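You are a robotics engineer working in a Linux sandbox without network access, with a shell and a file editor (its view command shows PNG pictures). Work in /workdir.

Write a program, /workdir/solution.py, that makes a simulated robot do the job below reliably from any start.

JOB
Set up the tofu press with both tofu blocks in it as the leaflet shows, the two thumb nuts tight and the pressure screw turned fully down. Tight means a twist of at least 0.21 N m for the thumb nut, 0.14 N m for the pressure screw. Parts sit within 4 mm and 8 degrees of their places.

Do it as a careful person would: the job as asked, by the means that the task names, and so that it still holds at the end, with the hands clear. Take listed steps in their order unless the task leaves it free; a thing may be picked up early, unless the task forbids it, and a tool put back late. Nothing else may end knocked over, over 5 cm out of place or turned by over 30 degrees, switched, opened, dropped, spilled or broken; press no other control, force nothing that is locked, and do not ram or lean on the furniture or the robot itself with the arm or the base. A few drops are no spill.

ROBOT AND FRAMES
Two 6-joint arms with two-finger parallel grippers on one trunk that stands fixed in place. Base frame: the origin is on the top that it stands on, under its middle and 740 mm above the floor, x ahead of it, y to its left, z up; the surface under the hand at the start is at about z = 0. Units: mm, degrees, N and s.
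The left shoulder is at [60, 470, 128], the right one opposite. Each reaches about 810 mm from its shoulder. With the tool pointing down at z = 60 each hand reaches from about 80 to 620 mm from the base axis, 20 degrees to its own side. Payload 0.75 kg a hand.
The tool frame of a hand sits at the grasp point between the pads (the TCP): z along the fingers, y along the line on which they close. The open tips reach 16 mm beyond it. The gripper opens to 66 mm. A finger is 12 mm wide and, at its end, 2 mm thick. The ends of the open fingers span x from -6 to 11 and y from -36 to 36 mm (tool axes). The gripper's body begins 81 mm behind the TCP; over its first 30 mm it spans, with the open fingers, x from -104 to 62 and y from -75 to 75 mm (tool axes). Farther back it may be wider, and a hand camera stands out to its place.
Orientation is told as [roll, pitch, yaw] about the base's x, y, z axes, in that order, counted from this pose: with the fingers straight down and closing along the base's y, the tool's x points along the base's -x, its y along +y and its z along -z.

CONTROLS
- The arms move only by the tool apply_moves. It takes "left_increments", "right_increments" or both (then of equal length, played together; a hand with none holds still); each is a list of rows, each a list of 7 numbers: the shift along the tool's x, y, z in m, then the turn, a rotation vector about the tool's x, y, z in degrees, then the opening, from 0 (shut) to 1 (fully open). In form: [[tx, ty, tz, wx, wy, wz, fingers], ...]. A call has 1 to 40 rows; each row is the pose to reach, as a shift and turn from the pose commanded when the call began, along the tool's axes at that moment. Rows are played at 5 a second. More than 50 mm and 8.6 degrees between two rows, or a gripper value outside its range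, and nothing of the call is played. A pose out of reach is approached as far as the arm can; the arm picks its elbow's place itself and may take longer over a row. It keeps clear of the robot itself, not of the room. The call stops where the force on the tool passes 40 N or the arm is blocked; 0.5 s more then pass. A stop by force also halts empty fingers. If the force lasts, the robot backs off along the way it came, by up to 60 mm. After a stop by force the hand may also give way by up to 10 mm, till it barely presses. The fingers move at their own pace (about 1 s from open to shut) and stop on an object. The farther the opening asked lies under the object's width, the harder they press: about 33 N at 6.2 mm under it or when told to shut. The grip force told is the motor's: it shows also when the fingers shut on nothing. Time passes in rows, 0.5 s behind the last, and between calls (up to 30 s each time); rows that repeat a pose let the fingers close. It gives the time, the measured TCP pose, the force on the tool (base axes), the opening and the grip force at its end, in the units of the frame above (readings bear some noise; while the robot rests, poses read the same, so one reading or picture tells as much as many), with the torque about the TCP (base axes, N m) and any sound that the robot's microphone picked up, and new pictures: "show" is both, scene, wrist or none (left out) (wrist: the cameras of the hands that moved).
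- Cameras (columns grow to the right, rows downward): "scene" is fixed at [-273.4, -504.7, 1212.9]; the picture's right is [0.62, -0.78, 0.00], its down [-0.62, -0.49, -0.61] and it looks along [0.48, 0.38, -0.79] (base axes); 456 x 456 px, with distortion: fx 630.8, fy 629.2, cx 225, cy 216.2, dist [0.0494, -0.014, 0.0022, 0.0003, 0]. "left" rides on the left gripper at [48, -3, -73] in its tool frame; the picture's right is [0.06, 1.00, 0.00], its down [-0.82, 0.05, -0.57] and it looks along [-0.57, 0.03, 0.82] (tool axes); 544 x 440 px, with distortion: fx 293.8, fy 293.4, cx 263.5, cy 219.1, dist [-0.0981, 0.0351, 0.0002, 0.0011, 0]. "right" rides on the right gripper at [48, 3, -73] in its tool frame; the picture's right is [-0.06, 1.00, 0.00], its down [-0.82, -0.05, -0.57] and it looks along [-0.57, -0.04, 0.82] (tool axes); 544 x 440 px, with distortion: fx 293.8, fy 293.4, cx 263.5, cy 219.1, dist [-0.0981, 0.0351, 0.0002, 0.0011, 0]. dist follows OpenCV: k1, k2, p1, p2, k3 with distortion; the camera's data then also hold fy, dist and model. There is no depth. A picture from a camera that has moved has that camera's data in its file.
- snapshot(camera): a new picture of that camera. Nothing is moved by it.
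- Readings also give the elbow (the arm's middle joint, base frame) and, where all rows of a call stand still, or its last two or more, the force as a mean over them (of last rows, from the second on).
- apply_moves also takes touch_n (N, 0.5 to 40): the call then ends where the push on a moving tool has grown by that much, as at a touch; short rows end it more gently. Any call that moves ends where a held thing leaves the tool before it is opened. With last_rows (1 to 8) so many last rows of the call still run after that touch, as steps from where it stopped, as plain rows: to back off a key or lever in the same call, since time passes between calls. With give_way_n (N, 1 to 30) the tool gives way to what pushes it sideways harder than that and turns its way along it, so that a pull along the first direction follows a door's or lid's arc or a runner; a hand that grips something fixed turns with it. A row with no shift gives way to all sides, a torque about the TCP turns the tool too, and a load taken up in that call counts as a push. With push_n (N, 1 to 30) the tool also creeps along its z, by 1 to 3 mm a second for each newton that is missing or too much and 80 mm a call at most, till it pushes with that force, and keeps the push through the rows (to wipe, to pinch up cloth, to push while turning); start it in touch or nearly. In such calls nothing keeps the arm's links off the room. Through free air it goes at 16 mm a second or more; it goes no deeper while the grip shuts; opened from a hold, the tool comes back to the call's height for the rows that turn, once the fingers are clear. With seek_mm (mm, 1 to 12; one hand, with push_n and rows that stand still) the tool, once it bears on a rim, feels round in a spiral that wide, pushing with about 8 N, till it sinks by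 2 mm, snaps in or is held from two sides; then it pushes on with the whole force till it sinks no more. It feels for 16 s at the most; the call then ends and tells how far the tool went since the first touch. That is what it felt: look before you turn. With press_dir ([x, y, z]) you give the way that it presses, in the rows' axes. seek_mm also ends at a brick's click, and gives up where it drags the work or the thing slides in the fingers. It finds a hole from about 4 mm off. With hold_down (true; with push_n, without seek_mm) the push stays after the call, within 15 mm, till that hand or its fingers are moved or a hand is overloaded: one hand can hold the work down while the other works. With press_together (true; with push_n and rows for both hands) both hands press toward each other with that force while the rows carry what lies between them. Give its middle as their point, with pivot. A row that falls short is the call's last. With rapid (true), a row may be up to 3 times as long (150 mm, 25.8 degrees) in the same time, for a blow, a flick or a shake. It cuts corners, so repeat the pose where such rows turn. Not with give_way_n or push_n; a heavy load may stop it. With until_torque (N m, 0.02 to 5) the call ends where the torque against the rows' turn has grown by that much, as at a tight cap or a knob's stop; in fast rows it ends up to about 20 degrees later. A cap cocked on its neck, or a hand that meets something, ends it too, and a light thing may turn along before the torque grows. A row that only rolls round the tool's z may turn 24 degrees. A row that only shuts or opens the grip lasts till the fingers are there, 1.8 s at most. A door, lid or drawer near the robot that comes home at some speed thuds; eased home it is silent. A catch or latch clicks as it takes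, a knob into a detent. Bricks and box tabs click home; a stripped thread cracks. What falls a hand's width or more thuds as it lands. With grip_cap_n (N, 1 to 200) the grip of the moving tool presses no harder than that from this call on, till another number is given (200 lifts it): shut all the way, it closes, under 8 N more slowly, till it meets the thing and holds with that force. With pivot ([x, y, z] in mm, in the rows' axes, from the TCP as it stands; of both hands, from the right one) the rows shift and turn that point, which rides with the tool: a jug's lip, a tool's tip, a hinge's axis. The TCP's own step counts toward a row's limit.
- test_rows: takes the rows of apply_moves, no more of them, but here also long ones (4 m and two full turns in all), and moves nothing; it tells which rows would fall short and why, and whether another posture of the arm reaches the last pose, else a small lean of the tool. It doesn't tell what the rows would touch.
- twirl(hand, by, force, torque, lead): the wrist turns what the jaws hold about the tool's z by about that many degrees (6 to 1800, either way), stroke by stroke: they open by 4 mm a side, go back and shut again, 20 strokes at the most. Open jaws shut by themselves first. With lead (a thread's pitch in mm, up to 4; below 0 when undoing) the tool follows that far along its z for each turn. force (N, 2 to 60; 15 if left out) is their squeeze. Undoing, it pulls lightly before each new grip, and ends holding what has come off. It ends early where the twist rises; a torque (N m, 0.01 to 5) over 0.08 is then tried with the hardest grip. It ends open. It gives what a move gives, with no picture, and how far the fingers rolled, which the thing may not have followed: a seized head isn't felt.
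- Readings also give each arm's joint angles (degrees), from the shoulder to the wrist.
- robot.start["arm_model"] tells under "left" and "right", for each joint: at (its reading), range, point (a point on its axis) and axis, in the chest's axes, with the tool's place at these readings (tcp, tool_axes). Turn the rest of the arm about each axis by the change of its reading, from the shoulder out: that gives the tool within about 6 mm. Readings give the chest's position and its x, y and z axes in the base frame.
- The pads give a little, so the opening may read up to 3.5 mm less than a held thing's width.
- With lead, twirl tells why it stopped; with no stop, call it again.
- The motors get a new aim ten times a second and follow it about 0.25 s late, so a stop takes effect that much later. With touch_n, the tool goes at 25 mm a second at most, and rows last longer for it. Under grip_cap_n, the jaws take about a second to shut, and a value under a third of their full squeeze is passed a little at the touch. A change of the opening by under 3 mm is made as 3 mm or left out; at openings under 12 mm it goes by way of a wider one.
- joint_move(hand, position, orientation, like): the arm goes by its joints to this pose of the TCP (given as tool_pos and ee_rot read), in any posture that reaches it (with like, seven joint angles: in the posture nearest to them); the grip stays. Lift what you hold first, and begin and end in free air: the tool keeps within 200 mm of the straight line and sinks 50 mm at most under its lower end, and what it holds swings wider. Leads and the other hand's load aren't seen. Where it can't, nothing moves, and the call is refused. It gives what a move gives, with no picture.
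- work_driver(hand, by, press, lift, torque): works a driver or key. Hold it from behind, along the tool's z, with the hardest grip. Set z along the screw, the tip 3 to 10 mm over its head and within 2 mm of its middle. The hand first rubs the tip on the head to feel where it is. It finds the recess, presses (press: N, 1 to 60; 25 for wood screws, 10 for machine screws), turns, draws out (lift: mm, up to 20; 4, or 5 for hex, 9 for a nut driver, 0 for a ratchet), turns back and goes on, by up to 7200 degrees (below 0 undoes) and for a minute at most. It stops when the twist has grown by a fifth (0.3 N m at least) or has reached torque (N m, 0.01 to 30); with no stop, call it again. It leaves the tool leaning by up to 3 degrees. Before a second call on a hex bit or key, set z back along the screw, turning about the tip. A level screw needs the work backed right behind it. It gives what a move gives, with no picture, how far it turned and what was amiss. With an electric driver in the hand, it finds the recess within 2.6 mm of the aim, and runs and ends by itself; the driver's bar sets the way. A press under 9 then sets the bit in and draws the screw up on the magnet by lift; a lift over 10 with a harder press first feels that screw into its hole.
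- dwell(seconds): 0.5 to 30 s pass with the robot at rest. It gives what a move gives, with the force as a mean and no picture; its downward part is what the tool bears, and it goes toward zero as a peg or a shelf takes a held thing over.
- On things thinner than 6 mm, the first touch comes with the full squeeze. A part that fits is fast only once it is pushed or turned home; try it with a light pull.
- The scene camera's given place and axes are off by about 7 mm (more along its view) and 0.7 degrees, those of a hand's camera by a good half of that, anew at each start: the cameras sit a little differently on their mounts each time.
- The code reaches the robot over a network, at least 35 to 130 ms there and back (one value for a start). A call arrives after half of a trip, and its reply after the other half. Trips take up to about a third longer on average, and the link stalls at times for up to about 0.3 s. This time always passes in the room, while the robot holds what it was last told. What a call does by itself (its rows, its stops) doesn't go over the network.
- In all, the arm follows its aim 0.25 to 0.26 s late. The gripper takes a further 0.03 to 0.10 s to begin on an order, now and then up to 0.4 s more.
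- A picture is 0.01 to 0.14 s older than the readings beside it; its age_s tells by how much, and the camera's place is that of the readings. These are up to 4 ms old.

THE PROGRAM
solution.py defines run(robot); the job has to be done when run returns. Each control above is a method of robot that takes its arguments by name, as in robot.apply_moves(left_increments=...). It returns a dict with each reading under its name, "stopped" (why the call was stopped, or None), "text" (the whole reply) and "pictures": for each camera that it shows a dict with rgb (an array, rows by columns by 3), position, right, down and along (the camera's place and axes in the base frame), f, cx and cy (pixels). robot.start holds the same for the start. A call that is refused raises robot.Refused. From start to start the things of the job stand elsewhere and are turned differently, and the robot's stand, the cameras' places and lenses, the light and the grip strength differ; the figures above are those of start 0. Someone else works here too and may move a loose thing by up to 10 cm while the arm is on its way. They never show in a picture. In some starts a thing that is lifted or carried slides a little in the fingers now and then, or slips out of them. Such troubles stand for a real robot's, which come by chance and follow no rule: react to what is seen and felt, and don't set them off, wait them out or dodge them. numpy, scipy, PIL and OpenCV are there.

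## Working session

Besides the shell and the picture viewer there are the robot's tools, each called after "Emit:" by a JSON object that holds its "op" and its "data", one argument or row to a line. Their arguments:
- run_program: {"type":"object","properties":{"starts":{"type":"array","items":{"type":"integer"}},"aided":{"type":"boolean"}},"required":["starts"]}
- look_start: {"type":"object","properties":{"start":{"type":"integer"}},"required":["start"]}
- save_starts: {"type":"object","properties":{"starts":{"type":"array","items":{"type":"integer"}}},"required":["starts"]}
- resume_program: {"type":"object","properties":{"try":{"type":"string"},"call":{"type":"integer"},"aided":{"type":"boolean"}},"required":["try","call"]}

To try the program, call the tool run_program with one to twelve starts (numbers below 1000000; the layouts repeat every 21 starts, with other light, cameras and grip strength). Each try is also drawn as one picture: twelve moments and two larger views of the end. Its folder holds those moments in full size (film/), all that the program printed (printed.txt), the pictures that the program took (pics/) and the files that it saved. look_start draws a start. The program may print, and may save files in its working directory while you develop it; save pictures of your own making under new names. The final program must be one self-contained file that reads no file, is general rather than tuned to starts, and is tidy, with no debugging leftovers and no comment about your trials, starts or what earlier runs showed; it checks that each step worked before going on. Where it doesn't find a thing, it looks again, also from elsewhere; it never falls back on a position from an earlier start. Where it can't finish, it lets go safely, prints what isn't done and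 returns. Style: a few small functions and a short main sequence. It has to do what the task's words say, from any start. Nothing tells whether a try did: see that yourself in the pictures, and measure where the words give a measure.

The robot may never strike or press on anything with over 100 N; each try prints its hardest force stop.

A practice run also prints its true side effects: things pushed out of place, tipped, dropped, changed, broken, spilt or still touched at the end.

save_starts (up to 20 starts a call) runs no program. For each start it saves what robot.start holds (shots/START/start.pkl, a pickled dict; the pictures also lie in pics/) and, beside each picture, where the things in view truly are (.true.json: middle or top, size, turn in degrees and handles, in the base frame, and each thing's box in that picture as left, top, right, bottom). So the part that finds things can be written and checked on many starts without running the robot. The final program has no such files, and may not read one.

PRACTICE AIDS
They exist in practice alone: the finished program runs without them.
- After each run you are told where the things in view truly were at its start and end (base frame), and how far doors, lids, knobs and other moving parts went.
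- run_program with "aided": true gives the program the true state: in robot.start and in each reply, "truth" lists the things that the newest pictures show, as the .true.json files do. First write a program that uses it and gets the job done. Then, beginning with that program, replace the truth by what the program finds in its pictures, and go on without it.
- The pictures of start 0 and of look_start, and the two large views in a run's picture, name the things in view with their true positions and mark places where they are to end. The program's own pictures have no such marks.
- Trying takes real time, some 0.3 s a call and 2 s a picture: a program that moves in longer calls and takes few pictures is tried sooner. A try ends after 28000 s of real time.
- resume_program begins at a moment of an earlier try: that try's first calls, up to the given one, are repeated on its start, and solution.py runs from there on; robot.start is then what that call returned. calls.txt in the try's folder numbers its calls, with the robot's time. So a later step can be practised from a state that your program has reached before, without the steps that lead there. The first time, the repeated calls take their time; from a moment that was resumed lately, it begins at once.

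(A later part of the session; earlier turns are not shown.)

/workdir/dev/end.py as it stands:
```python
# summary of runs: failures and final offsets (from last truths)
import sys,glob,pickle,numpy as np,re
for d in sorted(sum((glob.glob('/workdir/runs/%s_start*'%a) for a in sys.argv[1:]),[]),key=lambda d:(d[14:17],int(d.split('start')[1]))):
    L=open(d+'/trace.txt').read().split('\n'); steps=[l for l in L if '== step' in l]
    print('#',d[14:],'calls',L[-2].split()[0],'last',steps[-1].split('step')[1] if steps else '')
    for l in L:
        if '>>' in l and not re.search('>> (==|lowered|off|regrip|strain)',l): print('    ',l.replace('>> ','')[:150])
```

Emit:
{"op": "run_program", "data": {
  "starts": [233,244,237,242,133,127,137,192,149,199,153,202],
  "aided": true
}}

```text
start 233: the program ran to its end; ended at 751 s after 623 calls; force stops 0; side effects: none; picture: runs/063_start233/film.png
truly, at the start (base frame, mm): tofu press base middle [315.0, -2.0, 71.0], turned -175.0 degrees; drip pan middle [248.0, 300.0, 14.0], turned -82.0 degrees; tofu mold middle [360.0, 274.0, 35.0], turned 103.0 degrees; tofu block middle [419.0, 397.0, 24.0], turned 7.0 degrees; tofu block middle [450.0, 283.0, 24.0], turned -82.0 degrees; pressing plate middle [258.0, -239.0, 19.0], turned -93.0 degrees; cross bar middle [328.0, -242.0, 12.0], turned -93.0 degrees; nylon washer middle [429.0, -177.0, 15.0], turned -93.0 degrees; nylon washer middle [426.0, -237.0, 15.0], turned -93.0 degrees; thumb nut middle [417.0, -348.0, 12.0], turned -172.0 degrees; thumb nut middle [479.0, -240.0, 12.0], turned -93.0 degrees; pressure screw middle [472.0, -305.0, 24.0], turned -136.0 degrees; beige prep tray middle [361.0, -244.0, 15.0], turned -93.0 degrees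; blue prep tray middle [343.0, 303.0, 6.0], turned -82.0 degrees; tofu press leaflet middle [649.0, 92.0, 133.0], turned -90.0 degrees
truly, at the end (base frame, mm): tofu press base middle [241.0, -15.0, 71.0], turned 179.0 degrees; drip pan middle [241.0, -14.0, 32.0], turned 0.0 degrees; tofu mold middle [242.0, -14.0, 57.0], turned 180.0 degrees; tofu block middle [214.0, -12.0, 54.0], turned 0.0 degrees; tofu block middle [273.0, -18.0, 58.0], turned 168.0 degrees; pressing plate middle [240.0, -14.0, 95.0], turned 0.0 degrees; cross bar middle [328.0, -242.0, 12.0], turned -93.0 degrees; nylon washer middle [429.0, -177.0, 15.0], turned -93.0 degrees; nylon washer middle [426.0, -237.0, 15.0], turned -93.0 degrees; thumb nut middle [417.0, -348.0, 12.0], turned -172.0 degrees; thumb nut middle [479.0, -240.0, 12.0], turned -93.0 degrees; pressure screw middle [474.0, -307.0, 24.0], turned -48.0 degrees; napkin middle [322.0, 564.0, 17.0], its own corners [[263.0, 627.0, 1.0], [244.0, 487.0, 1.0], [401.0, 498.0, 1.0], [384.0, 644.0, 1.0]], 25% lying open; blue prep tray middle [343.0, 303.0, 6.0], turned -82.0 degrees; beige prep tray middle [361.0, -244.0, 15.0], turned -93.0 degrees; bamboo peg middle [247.0, 825.0, 52.0], turned -90.0 degrees
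last step 5 pressing plate calls 623

start 244: the program ran to its end; ended at 407 s after 286 calls; force stops 0; side effects: none; picture: runs/063_start244/film.png
truly, at the start (base frame, mm): tofu press base middle [251.0, -7.0, 71.0], turned 46.0 degrees; drip pan middle [200.0, 284.0, 14.0], turned -91.0 degrees; tofu mold middle [303.0, 283.0, 35.0], turned -91.0 degrees; tofu block middle [399.0, 326.0, 24.0], turned -91.0 degrees; tofu block middle [408.0, 247.0, 24.0], turned 50.0 degrees; pressing plate middle [213.0, -300.0, 19.0], turned -90.0 degrees; cross bar middle [283.0, -300.0, 12.0], turned -90.0 degrees; nylon washer middle [381.0, -230.0, 15.0], turned -90.0 degrees; nylon washer middle [381.0, -290.0, 15.0], turned -90.0 degrees; thumb nut middle [430.0, -211.0, 12.0], turned 94.0 degrees; thumb nut middle [433.0, -383.0, 12.0], turned 66.0 degrees; pressure screw middle [113.0, -168.0, 20.0], turned 159.0 degrees; beige prep tray middle [316.0, -300.0, 15.0], turned -90.0 degrees; blue prep tray middle [295.0, 273.0, 6.0], turned -91.0 degrees; tofu press leaflet middle [586.0, 0.0, 133.0], turned -90.0 degrees; napkin middle [272.0, 514.0, 17.0], its own corners [[213.0, 577.0, 1.0], [194.0, 437.0, 1.0], [351.0, 448.0, 1.0], [334.0, 594.0, 1.0]], 25% lying open
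truly, at the end (base frame, mm): tofu press base middle [229.0, -15.0, 71.0], turned -2.0 degrees; drip pan middle [228.0, -15.0, 32.0], turned -1.0 degrees; tofu mold middle [229.0, -16.0, 57.0], turned -2.0 degrees; tofu block middle [204.0, -16.0, 54.0], turned -2.0 degrees; tofu block middle [254.0, -17.0, 54.0], turned -2.0 degrees; pressing plate middle [229.0, -16.0, 89.0], turned -2.0 degrees; cross bar middle [283.0, -300.0, 12.0], turned -90.0 degrees; nylon washer middle [381.0, -230.0, 15.0], turned -90.0 degrees; nylon washer middle [381.0, -290.0, 15.0], turned -90.0 degrees; thumb nut middle [430.0, -211.0, 12.0], turned 94.0 degrees; thumb nut middle [433.0, -383.0, 12.0], turned 66.0 degrees; pressure screw middle [113.0, -168.0, 20.0], turned 159.0 degrees; napkin middle [272.0, 514.0, 17.0], its own corners [[213.0, 577.0, 1.0], [194.0, 437.0, 1.0], [351.0, 448.0, 1.0], [334.0, 594.0, 1.0]], 25% lying open; blue prep tray middle [295.0, 273.0, 6.0], turned -91.0 degrees; beige prep tray middle [316.0, -300.0, 15.0], turned -90.0 degrees; tofu press leaflet middle [586.0, 0.0, 133.0], turned -90.0 degrees
last step 5 pressing plate calls 286

start 237: the program ran to its end; ended at 390 s after 249 calls; force stops 0; side effects: none; picture: runs/063_start237/film.png
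truly, at the start (base frame, mm): tofu press base middle [330.0, -4.0, 71.0], turned -20.0 degrees; drip pan middle [271.0, 360.0, 14.0], turned -90.0 degrees; tofu mold middle [374.0, 360.0, 35.0], turned -90.0 degrees; tofu block middle [455.0, 370.0, 24.0], turned 9.0 degrees; tofu block middle [476.0, 277.0, 24.0], turned -105.0 degrees; pressing plate middle [258.0, -254.0, 19.0], turned -87.0 degrees; cross bar middle [328.0, -251.0, 12.0], turned -87.0 degrees; nylon washer middle [423.0, -177.0, 15.0], turned -87.0 degrees; nylon washer middle [425.0, -237.0, 15.0], turned -87.0 degrees; thumb nut middle [475.0, -175.0, 12.0], turned -87.0 degrees; thumb nut middle [469.0, -254.0, 12.0], turned 92.0 degrees; pressure screw middle [563.0, -227.0, 14.0], turned 137.0 degrees; beige prep tray middle [361.0, -250.0, 15.0], turned -87.0 degrees; blue prep tray middle [366.0, 350.0, 6.0], turned -90.0 degrees; tofu press leaflet middle [636.0, 63.0, 133.0], turned -90.0 degrees
truly, at the end (base frame, mm): tofu press base middle [238.0, -12.0, 71.0], turned -5.0 degrees; drip pan middle [238.0, -13.0, 32.0], turned -5.0 degrees; tofu mold middle [238.0, -12.0, 57.0], turned -5.0 degrees; tofu block middle [264.0, -12.0, 54.0], turned -5.0 degrees; tofu block middle [212.0, -9.0, 54.0], turned -5.0 degrees; pressing plate middle [238.0, -12.0, 89.0], turned -5.0 degrees; cross bar middle [328.0, -251.0, 12.0], turned -87.0 degrees; thumb nut middle [475.0, -175.0, 12.0], turned -87.0 degrees; thumb nut middle [469.0, -254.0, 12.0], turned 92.0 degrees; pressure screw middle [563.0, -227.0, 14.0], turned 137.0 degrees; napkin middle [322.0, 564.0, 17.0], its own corners [[263.0, 627.0, 1.0], [244.0, 487.0, 1.0], [401.0, 498.0, 1.0], [384.0, 644.0, 1.0]], 25% lying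 open; blue prep tray middle [366.0, 350.0, 6.0], turned -90.0 degrees; beige prep tray middle [361.0, -250.0, 15.0], turned -87.0 degrees; tofu press leaflet middle [636.0, 63.0, 133.0], turned -90.0 degrees
last step 5 pressing plate calls 249

start 242: the program ran to its end; ended at 380 s after 270 calls; force stops 0; side effects: none; picture: runs/063_start242/film.png
truly, at the start (base frame, mm): tofu press base middle [341.0, -15.0, 71.0], turned -40.0 degrees; drip pan middle [261.0, 309.0, 14.0], turned -94.0 degrees; tofu mold middle [364.0, 302.0, 35.0], turned -94.0 degrees; tofu block middle [481.0, 349.0, 24.0], turned 179.0 degrees; tofu block middle [455.0, 250.0, 24.0], turned -94.0 degrees; pressing plate middle [263.0, -300.0, 19.0], turned -90.0 degrees; cross bar middle [343.0, -293.0, 12.0], turned -88.0 degrees; nylon washer middle [431.0, -230.0, 15.0], turned -90.0 degrees; nylon washer middle [431.0, -290.0, 15.0], turned -90.0 degrees; thumb nut middle [230.0, -392.0, 12.0], turned -138.0 degrees; thumb nut middle [494.0, -400.0, 12.0], turned -51.0 degrees; pressure screw middle [404.0, -358.0, 33.0], turned -124.0 degrees; beige prep tray middle [366.0, -300.0, 15.0], turned -90.0 degrees; blue prep tray middle [355.0, 292.0, 6.0], turned -94.0 degrees; tofu press leaflet middle [643.0, -32.0, 133.0], turned -89.0 degrees
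truly, at the end (base frame, mm): tofu press base middle [233.0, -18.0, 71.0], turned -1.0 degrees; drip pan middle [233.0, -19.0, 32.0], turned -1.0 degrees; tofu mold middle [233.0, -19.0, 57.0], turned -1.0 degrees; tofu block middle [260.0, -21.0, 54.0], turned -1.0 degrees; tofu block middle [207.0, -18.0, 54.0], turned -1.0 degrees; pressing plate middle [234.0, -18.0, 89.0], turned -1.0 degrees; cross bar middle [343.0, -293.0, 12.0], turned -88.0 degrees; thumb nut middle [230.0, -392.0, 12.0], turned -138.0 degrees; pressure screw middle [404.0, -358.0, 33.0], turned -124.0 degrees; napkin middle [322.0, 514.0, 17.0], its own corners [[263.0, 577.0, 1.0], [244.0, 437.0, 1.0], [401.0, 448.0, 1.0], [384.0, 594.0, 1.0]], 25% lying open; blue prep tray middle [355.0, 292.0, 6.0], turned -94.0 degrees; beige prep tray middle [366.0, -300.0, 15.0], turned -90.0 degrees; tofu press leaflet middle [643.0, -32.0, 133.0], turned -89.0 degrees; bamboo peg middle [247.0, 775.0, 52.0], turned -90.0 degrees; bamboo peg middle [203.0, 775.0, 52.0], turned -90.0 degrees
last step 5 pressing plate calls 270

start 133: the program ran to its end; ended at 419 s after 290 calls; force stops 0; side effects: tp tofu0 broken; picture: runs/063_start133/film.png
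truly, at the start (base frame, mm): tofu press base middle [382.0, 43.0, 71.0], turned -174.0 degrees; drip pan middle [247.0, 294.0, 14.0], turned -94.0 degrees; tofu mold middle [350.0, 287.0, 35.0], turned -94.0 degrees; tofu block middle [432.0, 325.0, 24.0], turned -103.0 degrees; tofu block middle [442.0, 236.0, 24.0], turned -94.0 degrees; pressing plate middle [256.0, -310.0, 19.0], turned -91.0 degrees; cross bar middle [326.0, -311.0, 12.0], turned -91.0 degrees; nylon washer middle [425.0, -243.0, 15.0], turned -91.0 degrees; nylon washer middle [424.0, -303.0, 15.0], turned -91.0 degrees; thumb nut middle [494.0, -380.0, 12.0], turned 142.0 degrees; thumb nut middle [279.0, -209.0, 12.0], turned -1.0 degrees; pressure screw middle [379.0, -248.0, 24.0], turned -3.0 degrees; blue prep tray middle [341.0, 278.0, 6.0], turned -94.0 degrees; beige prep tray middle [359.0, -312.0, 15.0], turned -91.0 degrees; tofu press leaflet middle [634.0, 133.0, 133.0], turned -93.0 degrees; napkin middle [322.0, 514.0, 17.0], its own corners [[263.0, 577.0, 1.0], [244.0, 437.0, 1.0], [401.0, 448.0, 1.0], [384.0, 594.0, 1.0]], 25% lying open
truly, at the end (base frame, mm): tofu press base middle [245.0, -10.0, 71.0], turned 178.0 degrees; drip pan middle [245.0, -11.0, 32.0], turned -2.0 degrees; tofu mold middle [245.0, -12.0, 57.0], turned -2.0 degrees; tofu block middle [270.0, -10.0, 52.0], turned 178.0 degrees; tofu block middle [218.0, -11.0, 54.0], turned -2.0 degrees; pressing plate middle [246.0, -11.0, 89.0], turned -2.0 degrees; cross bar middle [326.0, -311.0, 12.0], turned -91.0 degrees; nylon washer middle [425.0, -243.0, 15.0], turned -91.0 degrees; nylon washer middle [424.0, -303.0, 15.0], turned -91.0 degrees; thumb nut middle [494.0, -380.0, 12.0], turned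 142.0 degrees; thumb nut middle [279.0, -209.0, 12.0], turned -1.0 degrees; pressure screw middle [379.0, -250.0, 24.0], turned -92.0 degrees; napkin middle [322.0, 514.0, 17.0], its own corners [[263.0, 577.0, 1.0], [244.0, 437.0, 1.0], [401.0, 448.0, 1.0], [384.0, 594.0, 1.0]], 25% lying open; blue prep tray middle [341.0, 278.0, 6.0], turned -94.0 degrees; beige prep tray middle [359.0, -312.0, 15.0], turned -91.0 degrees; bamboo peg middle [247.0, 775.0, 52.0], turned -90.0 degrees
last step 5 pressing plate calls 290

start 127: the program ran to its end; ended at 421 s after 272 calls; force stops 0; side effects: none; picture: runs/063_start127/film.png
truly, at the start (base frame, mm): tofu press base middle [340.0, 75.0, 71.0], turned -12.0 degrees; drip pan middle [264.0, 399.0, 14.0], turned -94.0 degrees; tofu mold middle [366.0, 416.0, 35.0], turned -94.0 degrees; tofu block middle [355.0, 303.0, 24.0], turned 139.0 degrees; tofu block middle [458.0, 341.0, 24.0], turned -94.0 degrees; pressing plate middle [250.0, -147.0, 19.0], turned -78.0 degrees; cross bar middle [326.0, -201.0, 12.0], turned -89.0 degrees; nylon washer middle [423.0, -129.0, 15.0], turned -89.0 degrees; nylon washer middle [424.0, -189.0, 15.0], turned -89.0 degrees; thumb nut middle [377.0, -181.0, 12.0], turned 116.0 degrees; thumb nut middle [275.0, -237.0, 12.0], turned 100.0 degrees; pressure screw middle [386.0, -313.0, 24.0], turned -99.0 degrees; beige prep tray middle [359.0, -200.0, 15.0], turned -89.0 degrees; blue prep tray middle [358.0, 383.0, 6.0], turned -94.0 degrees; tofu press leaflet middle [643.0, 184.0, 133.0], turned -88.0 degrees
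truly, at the end (base frame, mm): tofu press base middle [233.0, -12.0, 71.0], turned -2.0 degrees; drip pan middle [232.0, -13.0, 32.0], turned -2.0 degrees; tofu mold middle [234.0, -12.0, 57.0], turned -2.0 degrees; tofu block middle [259.0, -12.0, 54.0], turned -2.0 degrees; tofu block middle [207.0, -12.0, 54.0], turned -2.0 degrees; pressing plate middle [233.0, -12.0, 89.0], turned -1.0 degrees; cross bar middle [326.0, -201.0, 12.0], turned -89.0 degrees; nylon washer middle [423.0, -129.0, 15.0], turned -89.0 degrees; nylon washer middle [424.0, -189.0, 15.0], turned -89.0 degrees; thumb nut middle [275.0, -237.0, 12.0], turned 100.0 degrees; beige prep tray middle [359.0, -200.0, 15.0], turned -89.0 degrees; blue prep tray middle [358.0, 383.0, 6.0], turned -94.0 degrees; napkin middle [322.0, 614.0, 17.0], its own corners [[263.0, 677.0, 1.0], [244.0, 537.0, 1.0], [401.0, 548.0, 1.0], [384.0, 694.0, 1.0]], 25% lying open
last step 5 pressing plate calls 272

start 137: the program ran to its end; ended at 464 s after 319 calls; force stops 0; side effects: none; picture: runs/063_start137/film.png
truly, at the start (base frame, mm): tofu press base middle [341.0, -15.0, 71.0], turned -40.0 degrees; drip pan middle [262.0, 309.0, 14.0], turned -94.0 degrees; tofu mold middle [364.0, 301.0, 35.0], turned -94.0 degrees; tofu block middle [481.0, 349.0, 24.0], turned 179.0 degrees; tofu block middle [456.0, 249.0, 24.0], turned -94.0 degrees; pressing plate middle [263.0, -300.0, 19.0], turned -90.0 degrees; cross bar middle [343.0, -293.0, 12.0], turned -88.0 degrees; nylon washer middle [431.0, -230.0, 15.0], turned -90.0 degrees; nylon washer middle [431.0, -290.0, 15.0], turned -90.0 degrees; thumb nut middle [230.0, -392.0, 12.0], turned -138.0 degrees; thumb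 nut middle [494.0, -400.0, 12.0], turned -51.0 degrees; pressure screw middle [404.0, -358.0, 33.0], turned -124.0 degrees; beige prep tray middle [366.0, -300.0, 15.0], turned -90.0 degrees; tofu press leaflet middle [643.0, -32.0, 133.0], turned -89.0 degrees; blue prep tray middle [355.0, 292.0, 6.0], turned -94.0 degrees
truly, at the end (base frame, mm): tofu press base middle [222.0, -18.0, 71.0], turned -4.0 degrees; drip pan middle [221.0, -18.0, 32.0], turned -4.0 degrees; tofu mold middle [222.0, -18.0, 57.0], turned -4.0 degrees; tofu block middle [247.0, -19.0, 54.0], turned 175.0 degrees; tofu block middle [196.0, -15.0, 54.0], turned -5.0 degrees; pressing plate middle [222.0, -17.0, 89.0], turned -4.0 degrees; cross bar middle [343.0, -293.0, 12.0], turned -88.0 degrees; nylon washer middle [431.0, -230.0, 15.0], turned -90.0 degrees; nylon washer middle [431.0, -290.0, 15.0], turned -90.0 degrees; thumb nut middle [230.0, -392.0, 12.0], turned -138.0 degrees; thumb nut middle [494.0, -400.0, 12.0], turned -51.0 degrees; pressure screw middle [404.0, -358.0, 33.0], turned -124.0 degrees; napkin middle [322.0, 514.0, 17.0], its own corners [[263.0, 577.0, 1.0], [244.0, 437.0, 1.0], [401.0, 448.0, 1.0], [384.0, 594.0, 1.0]], 25% lying open; blue prep tray middle [355.0, 292.0, 6.0], turned -94.0 degrees; beige prep tray middle [366.0, -300.0, 15.0], turned -90.0 degrees; tofu press leaflet middle [643.0, -32.0, 133.0], turned -89.0 degrees
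last step 5 pressing plate calls 319

start 192: the program ran to its end; ended at 372 s after 262 calls; force stops 0; side effects: none; picture: runs/063_start192/film.png
truly, at the start (base frame, mm): tofu press base middle [328.0, 19.0, 71.0], turned 115.0 degrees; drip pan middle [268.0, 310.0, 14.0], turned 89.0 degrees; tofu mold middle [374.0, 310.0, 35.0], turned -90.0 degrees; tofu block middle [469.0, 355.0, 24.0], turned -90.0 degrees; tofu block middle [438.0, 216.0, 24.0], turned -90.0 degrees; pressing plate middle [257.0, -286.0, 19.0], turned -93.0 degrees; cross bar middle [327.0, -290.0, 12.0], turned -93.0 degrees; nylon washer middle [429.0, -225.0, 15.0], turned -93.0 degrees; nylon washer middle [426.0, -285.0, 15.0], turned -93.0 degrees; thumb nut middle [497.0, -213.0, 12.0], turned 131.0 degrees; thumb nut middle [483.0, -382.0, 12.0], turned -6.0 degrees; pressure screw middle [517.0, -275.0, 20.0], turned -176.0 degrees; beige prep tray middle [360.0, -292.0, 15.0], turned -93.0 degrees; blue prep tray middle [366.0, 300.0, 6.0], turned -90.0 degrees; tofu press leaflet middle [648.0, -24.0, 133.0], turned -90.0 degrees
truly, at the end (base frame, mm): tofu press base middle [241.0, -9.0, 71.0], turned 174.0 degrees; drip pan middle [241.0, -10.0, 32.0], turned 175.0 degrees; tofu mold middle [241.0, -9.0, 57.0], turned -7.0 degrees; tofu block middle [216.0, -6.0, 54.0], turned -6.0 degrees; tofu block middle [266.0, -13.0, 54.0], turned 173.0 degrees; pressing plate middle [242.0, -9.0, 89.0], turned -7.0 degrees; cross bar middle [327.0, -290.0, 12.0], turned -93.0 degrees; nylon washer middle [429.0, -225.0, 15.0], turned -93.0 degrees; nylon washer middle [426.0, -285.0, 15.0], turned -93.0 degrees; thumb nut middle [497.0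, -213.0, 12.0], turned 131.0 degrees; thumb nut middle [483.0, -382.0, 12.0], turned -6.0 degrees; pressure screw middle [517.0, -275.0, 20.0], turned -176.0 degrees; napkin middle [322.0, 514.0, 17.0], its own corners [[263.0, 577.0, 1.0], [244.0, 437.0, 1.0], [401.0, 448.0, 1.0], [384.0, 594.0, 1.0]], 25% lying open; blue prep tray middle [366.0, 300.0, 6.0], turned -90.0 degrees; beige prep tray middle [360.0, -292.0, 15.0], turned -93.0 degrees; tofu press leaflet middle [648.0, -24.0, 133.0], turned -90.0 degrees
last step 5 pressing plate calls 262

start 149: the program ran to its end; ended at 369 s after 262 calls; force stops 0; side effects: none; picture: runs/063_start149/film.png
truly, at the start (base frame, mm): tofu press base middle [315.0, -2.0, 71.0], turned -175.0 degrees; drip pan middle [248.0, 300.0, 14.0], turned -82.0 degrees; tofu mold middle [360.0, 274.0, 35.0], turned 103.0 degrees; tofu block middle [419.0, 397.0, 24.0], turned 7.0 degrees; tofu block middle [450.0, 283.0, 24.0], turned -82.0 degrees; pressing plate middle [258.0, -239.0, 19.0], turned -93.0 degrees; cross bar middle [328.0, -243.0, 12.0], turned -93.0 degrees; nylon washer middle [429.0, -178.0, 15.0], turned -93.0 degrees; nylon washer middle [426.0, -237.0, 15.0], turned -93.0 degrees; thumb nut middle [417.0, -348.0, 12.0], turned -172.0 degrees; thumb nut middle [479.0, -240.0, 12.0], turned -93.0 degrees; pressure screw middle [472.0, -305.0, 24.0], turned -136.0 degrees; beige prep tray middle [361.0, -244.0, 15.0], turned -93.0 degrees; blue prep tray middle [343.0, 303.0, 6.0], turned -82.0 degrees; tofu press leaflet middle [650.0, 92.0, 133.0], turned -90.0 degrees
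truly, at the end (base frame, mm): tofu press base middle [238.0, -15.0, 71.0], turned 179.0 degrees; drip pan middle [238.0, -16.0, 32.0], turned -2.0 degrees; tofu mold middle [238.0, -15.0, 57.0], turned 178.0 degrees; tofu block middle [212.0, -14.0, 54.0], turned -2.0 degrees; tofu block middle [263.0, -15.0, 54.0], turned 179.0 degrees; pressing plate middle [238.0, -16.0, 89.0], turned -2.0 degrees; cross bar middle [328.0, -243.0, 12.0], turned -93.0 degrees; nylon washer middle [429.0, -178.0, 15.0], turned -93.0 degrees; nylon washer middle [426.0, -237.0, 15.0], turned -93.0 degrees; thumb nut middle [417.0, -348.0, 12.0], turned -172.0 degrees; thumb nut middle [479.0, -240.0, 12.0], turned -93.0 degrees; pressure screw middle [473.0, -307.0, 24.0], turned -48.0 degrees; napkin middle [322.0, 564.0, 17.0], its own corners [[263.0, 627.0, 1.0], [244.0, 487.0, 1.0], [401.0, 498.0, 1.0], [384.0, 644.0, 1.0]], 25% lying open; blue prep tray middle [343.0, 303.0, 6.0], turned -82.0 degrees; beige prep tray middle [361.0, -244.0, 15.0], turned -93.0 degrees; tofu press leaflet middle [650.0, 92.0, 133.0], turned -90.0 degrees
last step 5 pressing plate calls 262

start 199: the program ran to its end; ended at 400 s after 263 calls; force stops 0; side effects: none; picture: runs/063_start199/film.png
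truly, at the start (base frame, mm): tofu press base middle [323.0, 48.0, 71.0], turned 174.0 degrees; drip pan middle [253.0, 296.0, 14.0], turned -91.0 degrees; tofu mold middle [356.0, 295.0, 35.0], turned -91.0 degrees; tofu block middle [451.0, 339.0, 24.0], turned -91.0 degrees; tofu block middle [437.0, 260.0, 24.0], turned -6.0 degrees; pressing plate middle [256.0, -295.0, 19.0], turned -93.0 degrees; cross bar middle [326.0, -298.0, 12.0], turned -93.0 degrees; nylon washer middle [427.0, -233.0, 15.0], turned -93.0 degrees; nylon washer middle [424.0, -293.0, 15.0], turned -93.0 degrees; thumb nut middle [476.0, -289.0, 12.0], turned -9.0 degrees; thumb nut middle [378.0, -309.0, 12.0], turned 117.0 degrees; pressure screw middle [425.0, -422.0, 30.0], turned 109.0 degrees; blue prep tray middle [348.0, 285.0, 6.0], turned -91.0 degrees; beige prep tray middle [359.0, -300.0, 15.0], turned -93.0 degrees; tofu press leaflet middle [640.0, 23.0, 133.0], turned -88.0 degrees
truly, at the end (base frame, mm): tofu press base middle [237.0, -20.0, 71.0], turned 177.0 degrees; drip pan middle [237.0, -20.0, 32.0], turned -3.0 degrees; tofu mold middle [239.0, -20.0, 57.0], turned -3.0 degrees; tofu block middle [213.0, -19.0, 54.0], turned -3.0 degrees; tofu block middle [265.0, -21.0, 54.0], turned 176.0 degrees; pressing plate middle [238.0, -21.0, 89.0], turned -3.0 degrees; cross bar middle [326.0, -298.0, 12.0], turned -93.0 degrees; nylon washer middle [427.0, -233.0, 15.0], turned -93.0 degrees; nylon washer middle [424.0, -293.0, 15.0], turned -93.0 degrees; thumb nut middle [476.0, -289.0, 12.0], turned -9.0 degrees; thumb nut middle [378.0, -309.0, 12.0], turned 117.0 degrees; pressure screw middle [424.0, -422.0, 29.0], turned 136.0 degrees; napkin middle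 [322.0, 514.0, 17.0], its own corners [[263.0, 577.0, 1.0], [244.0, 437.0, 1.0], [401.0, 448.0, 1.0], [384.0, 594.0, 1.0]], 25% lying open; blue prep tray middle [348.0, 285.0, 6.0], turned -91.0 degrees; beige prep tray middle [359.0, -300.0, 15.0], turned -93.0 degrees; tofu press leaflet middle [640.0, 23.0, 133.0], turned -88.0 degrees
last step 5 pressing plate calls 263

start 153: the program ran to its end; ended at 389 s after 253 calls; force stops 0; side effects: none; picture: runs/063_start153/film.png
truly, at the start (base frame, mm): tofu press base middle [330.0, -4.0, 71.0], turned -20.0 degrees; drip pan middle [271.0, 360.0, 14.0], turned -90.0 degrees; tofu mold middle [374.0, 360.0, 35.0], turned -90.0 degrees; tofu block middle [455.0, 370.0, 24.0], turned 9.0 degrees; tofu block middle [476.0, 277.0, 24.0], turned -105.0 degrees; pressing plate middle [258.0, -254.0, 19.0], turned -87.0 degrees; cross bar middle [328.0, -251.0, 12.0], turned -87.0 degrees; nylon washer middle [423.0, -177.0, 15.0], turned -87.0 degrees; nylon washer middle [425.0, -237.0, 15.0], turned -87.0 degrees; thumb nut middle [475.0, -175.0, 12.0], turned -87.0 degrees; thumb nut middle [469.0, -254.0, 12.0], turned 92.0 degrees; pressure screw middle [563.0, -227.0, 14.0], turned 137.0 degrees; beige prep tray middle [361.0, -250.0, 15.0], turned -87.0 degrees; tofu press leaflet middle [636.0, 63.0, 133.0], turned -90.0 degrees; blue prep tray middle [366.0, 350.0, 6.0], turned -90.0 degrees
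truly, at the end (base frame, mm): tofu press base middle [237.0, -9.0, 71.0], turned -4.0 degrees; drip pan middle [236.0, -10.0, 32.0], turned -4.0 degrees; tofu mold middle [237.0, -10.0, 57.0], turned -5.0 degrees; tofu block middle [211.0, -8.0, 54.0], turned 175.0 degrees; tofu block middle [262.0, -13.0, 54.0], turned 175.0 degrees; pressing plate middle [237.0, -10.0, 89.0], turned -5.0 degrees; cross bar middle [328.0, -251.0, 12.0], turned -87.0 degrees; nylon washer middle [423.0, -177.0, 15.0], turned -87.0 degrees; nylon washer middle [425.0, -237.0, 15.0], turned -87.0 degrees; thumb nut middle [475.0, -175.0, 12.0], turned -87.0 degrees; thumb nut middle [469.0, -254.0, 12.0], turned 92.0 degrees; pressure screw middle [563.0, -227.0, 14.0], turned 137.0 degrees; napkin middle [322.0, 564.0, 17.0], its own corners [[263.0, 627.0, 1.0], [244.0, 487.0, 1.0], [401.0, 498.0, 1.0], [384.0, 644.0, 1.0]], 25% lying open; blue prep tray middle [366.0, 350.0, 6.0], turned -90.0 degrees; beige prep tray middle [361.0, -250.0, 15.0], turned -87.0 degrees; tofu press leaflet middle [636.0, 63.0, 133.0], turned -90.0 degrees
last step 5 pressing plate calls 253

start 202: the program ran to its end; ended at 411 s after 293 calls; force stops 0; side effects: none; picture: runs/063_start202/film.png
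truly, at the start (base frame, mm): tofu press base middle [251.0, -7.0, 71.0], turned 46.0 degrees; drip pan middle [200.0, 284.0, 14.0], turned -91.0 degrees; tofu mold middle [303.0, 283.0, 35.0], turned -91.0 degrees; tofu block middle [398.0, 326.0, 24.0], turned -91.0 degrees; tofu block middle [408.0, 247.0, 24.0], turned 50.0 degrees; pressing plate middle [213.0, -300.0, 19.0], turned -90.0 degrees; cross bar middle [283.0, -300.0, 12.0], turned -90.0 degrees; nylon washer middle [381.0, -230.0, 15.0], turned -90.0 degrees; nylon washer middle [381.0, -290.0, 15.0], turned -90.0 degrees; thumb nut middle [430.0, -211.0, 12.0], turned 94.0 degrees; thumb nut middle [433.0, -383.0, 12.0], turned 66.0 degrees; pressure screw middle [113.0, -168.0, 20.0], turned 159.0 degrees; beige prep tray middle [316.0, -300.0, 15.0], turned -90.0 degrees; blue prep tray middle [295.0, 273.0, 6.0], turned -91.0 degrees; tofu press leaflet middle [586.0, 0.0, 133.0], turned -90.0 degrees
truly, at the end (base frame, mm): tofu press base middle [225.0, -15.0, 71.0], turned -2.0 degrees; drip pan middle [225.0, -15.0, 32.0], turned -2.0 degrees; tofu mold middle [226.0, -14.0, 57.0], turned -3.0 degrees; tofu block middle [201.0, -14.0, 54.0], turned -2.0 degrees; tofu block middle [252.0, -15.0, 54.0], turned -2.0 degrees; pressing plate middle [226.0, -14.0, 89.0], turned -2.0 degrees; cross bar middle [283.0, -300.0, 12.0], turned -90.0 degrees; nylon washer middle [381.0, -230.0, 15.0], turned -90.0 degrees; nylon washer middle [381.0, -290.0, 15.0], turned -90.0 degrees; thumb nut middle [430.0, -211.0, 12.0], turned 94.0 degrees; thumb nut middle [433.0, -383.0, 12.0], turned 66.0 degrees; pressure screw middle [113.0, -168.0, 20.0], turned 159.0 degrees; napkin middle [272.0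, 514.0, 17.0], its own corners [[213.0, 577.0, 1.0], [194.0, 437.0, 1.0], [351.0, 448.0, 1.0], [334.0, 594.0, 1.0]], 25% lying open; blue prep tray middle [295.0, 273.0, 6.0], turned -91.0 degrees; beige prep tray middle [316.0, -300.0, 15.0], turned -90.0 degrees; tofu press leaflet middle [586.0, 0.0, 133.0], turned -90.0 degrees
last step 5 pressing plate calls 293
```

```bash
cd /workdir; python3 dev/end.py 063 | cut -c1-200; grep -A2 "lowered tofu block 30" runs/063_*/trace.txt | grep "obs tofu" | cut -c6-180
```

```text
# 063_start127 calls 272 last  5 pressing plate
     59 drip pan: the drip pan is no longer there
# 063_start133 calls 290 last  5 pressing plate
     186 second tofu block: the fingers shut to 0 mm on the tofu block
# 063_start137 calls 319 last  5 pressing plate
     214 second tofu block: the left arm was stopped: stopped in row 11 (left hand): the held thing left the tool; the commanded pose is now the measured o
# 063_start149 calls 262 last  5 pressing plate
# 063_start153 calls 253 last  5 pressing plate
     207 pressing plate: the pressing plate is no longer there
# 063_start192 calls 262 last  5 pressing plate
# 063_start199 calls 263 last  5 pressing plate
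# 063_start202 calls 293 last  5 pressing plate
     106 mold: the mold is no longer there
# 063_start233 calls 623 last  5 pressing plate
     276 second tofu block: the tofu block does not go in
     343 pressing plate: the pressing plate does not sit right
     395 pressing plate: the pressing plate does not sit right
     437 pressing plate: the pressing plate does not sit right
     482 pressing plate: the pressing plate does not sit right
     526 pressing plate: the pressing plate does not sit right
     573 pressing plate: the pressing plate does not sit right
     617 pressing plate: the pressing plate does not sit right
# 063_start237 calls 249 last  5 pressing plate
# 063_start242 calls 270 last  5 pressing plate
# 063_start244 calls 286 last  5 pressing plate
     69 drip pan: the drip pan is no longer there
063_start127/trace.txt-170    obs tofu block 0.7625417966664466 r0.76 s0.90/39 r0.78 s0.92/38 shift [-0.  0. -0.  0.  0. -0.] at [213.6 -14.1  64.4]
063_start127/trace.txt-214    obs tofu block 0.5284871640400831 r0.53 s0.59/39 r0.73 s0.90/39 shift [ 0.  -0.   0.  -0.  -0.1 -0. ] at [264.5 -12.2  62.6]
063_start133/trace.txt-161    obs tofu block 0.6974345641735287 r0.70 s0.90/34 r0.68 s0.96/34 shift [-0. -0. -0. -0.  0.  0.] at [213.9 -12.7  64.4]
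063_start133/trace.txt-228    obs tofu block 0.553075940849026 r0.49 s0.55/41 r0.74 s0.74/41 r0.55 s0.67/47 r0.75 s0.94/39 shift [ 1.9 -0.7  1.1 -1.2 -3.1  0.2] at [265.6 -15.
063_start137/trace.txt-184    obs tofu block 0.796703855514827 r0.80 s0.94/38 shift [-0.   0.   0.   0.   0.  -0.1] at [206.5 -13.6  65. ]
063_start137/trace.txt-261    obs tofu block 0.6582109039610671 r0.66 s0.90/35 r0.67 s0.87/40 shift [ 0.  -0.  -0.1  0.  -0.  -0. ] at [258.4 -19.1  59.9]
063_start149/trace.txt-158    obs tofu block 0.755251610045655 r0.76 s0.97/38 shift [-0.  -0.   0.1 -0.   0.   0. ] at [209.9 -14.   65.7]
063_start149/trace.txt-203    obs tofu block 0.5620197345753366 r0.56 s0.67/39 r0.75 s0.95/39 shift [ 0.  -0.  -0.  -0.1 -0.   0. ] at [260.4 -14.3  64.6]
063_start153/trace.txt-132    obs tofu block 0.8315646166720099 r0.83 s0.90/40 shift [ 0.  0.  0. -0. -0. -0.] at [209.2 -14.4  64.2]
063_start153/trace.txt-178    obs tofu block 0.7404668273593318 r0.74 s0.95/42 shift [ 0.  -0.   0.  -0.1  0.1 -0.1] at [259.2 -18.1  64.3]
063_start192/trace.txt-159    obs tofu block 0.7309998245718816 r0.73 s0.94/36 shift [ 0.  0.  0.  0.  0. -0.] at [211.3  -8.8  64.8]
063_start192/trace.txt-200    obs tofu block 0.5610285667858395 r0.55 s0.88/38 r0.56 s0.65/48 r0.77 s0.97/37 shift [ 0.2 -0.1  0.5 -0.2 -0.2  0.1] at [263.2 -15.6  66.5]
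063_start199/trace.txt-158    obs tofu block 0.7339024657671759 r0.73 s0.89/39 r0.74 s1.00/37 shift [ 0.   0.1  0.2  0.3 -0.1  0.1] at [214.7 -14.   63.9]
063_start199/trace.txt-201    obs tofu block 0.5429646605521493 r0.54 s0.63/38 r0.73 s0.91/38 shift [ 0. -0.  0.  0.  0. -0.] at [265.8 -15.5  65.7]
063_start202/trace.txt-187    obs tofu block 0.7494838442551268 r0.75 s0.95/37 shift [ 0.  -0.  -0.  -0.  -0.1 -0. ] at [210.  -11.7  63.6]
063_start202/trace.txt-234    obs tofu block 0.7335733426131623 r0.73 s0.89/51 r0.73 s0.90/51 shift [ 0.  -0.   0.1 -0.  -0.1 -0. ] at [262.5 -14.2  63.6]
063_start233/trace.txt-155    obs tofu block 0.6669355247845555 r0.67 s0.92/38 shift [-0.  -0.   0.1 -0.1  0.1 -0. ] at [213.5 -14.4  65.8]
063_start233/trace.txt-201    obs tofu block 0.6263260503984848 r0.42 r0.58 s0.59/38 r0.63 s0.87/48 shift [ 0.4 -0.4 15.9 -0.9  0.9  0. ] at [263.4 -16.6  79. ]
063_start233/trace.txt-220    obs tofu block 0.7034888581748734 r0.34 r0.53 s0.59/31 r0.70 s0.79/52 shift [-26.6   0.4  -0.2   2.1  29.7  -0.3] at [236.8 -14.9  64.4]
063_start233/trace.txt-240    obs tofu block 0.6897469087454677 r0.64 s0.42/51 r0.75 s0.54/51 r0.69 s0.90/45 shift [ 2.9  1.9  1.6  1.6 -1.1  0.3] at [262.  -13.5  65.9]
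063_start233/trace.txt-266    obs tofu block 0.5952095775472642 r0.60 s0.66/45 r0.69 s0.76/44 r0.60 s0.81/44 shift [-0.2  0.  -0.1  0.2  0.8 -0.3] at [258.8 -15.   64.3]
063_start237/trace.txt-138    obs tofu block 0.7675969167552972 r0.77 s0.97/35 shift [ 0.  -0.   0.  -0.1 -0.1  0. ] at [208.6 -13.8  61.4]
063_start237/trace.txt-188    obs tofu block 0.5752169035771237 r0.58 s0.68/34 r0.73 s0.93/34 shift [ 0.   0.  -0.  -0.  -0.1 -0. ] at [260.2 -17.1  64. ]
063_start242/trace.txt-163    obs tofu block 0.6868486114465683 r0.69 s0.94/35 shift [ 0.  -0.  -0.1  0.  -0.1  0.2] at [217.4 -17.1  62.1]
063_start242/trace.txt-209    obs tofu block 0.5449129093823691 r0.54 s0.77/40 r0.61 s0.77/50 shift [ 0.  -0.   0.  -0.1  0.   0. ] at [267.7 -16.7  64.3]
063_start244/trace.txt-183    obs tofu block 0.8065363842215028 r0.81 s0.94/36 shift [-0.  0. -0.  0.  0. -0.] at [211.9 -16.1  64.6]
063_start244/trace.txt-229    obs tofu block 0.7916634656292414 r0.79 s0.83/53 r0.79 s0.85/53 shift [ 0.  -0.   0.  -0.  -0.1 -0. ] at [264.1 -17.   64.2]
```

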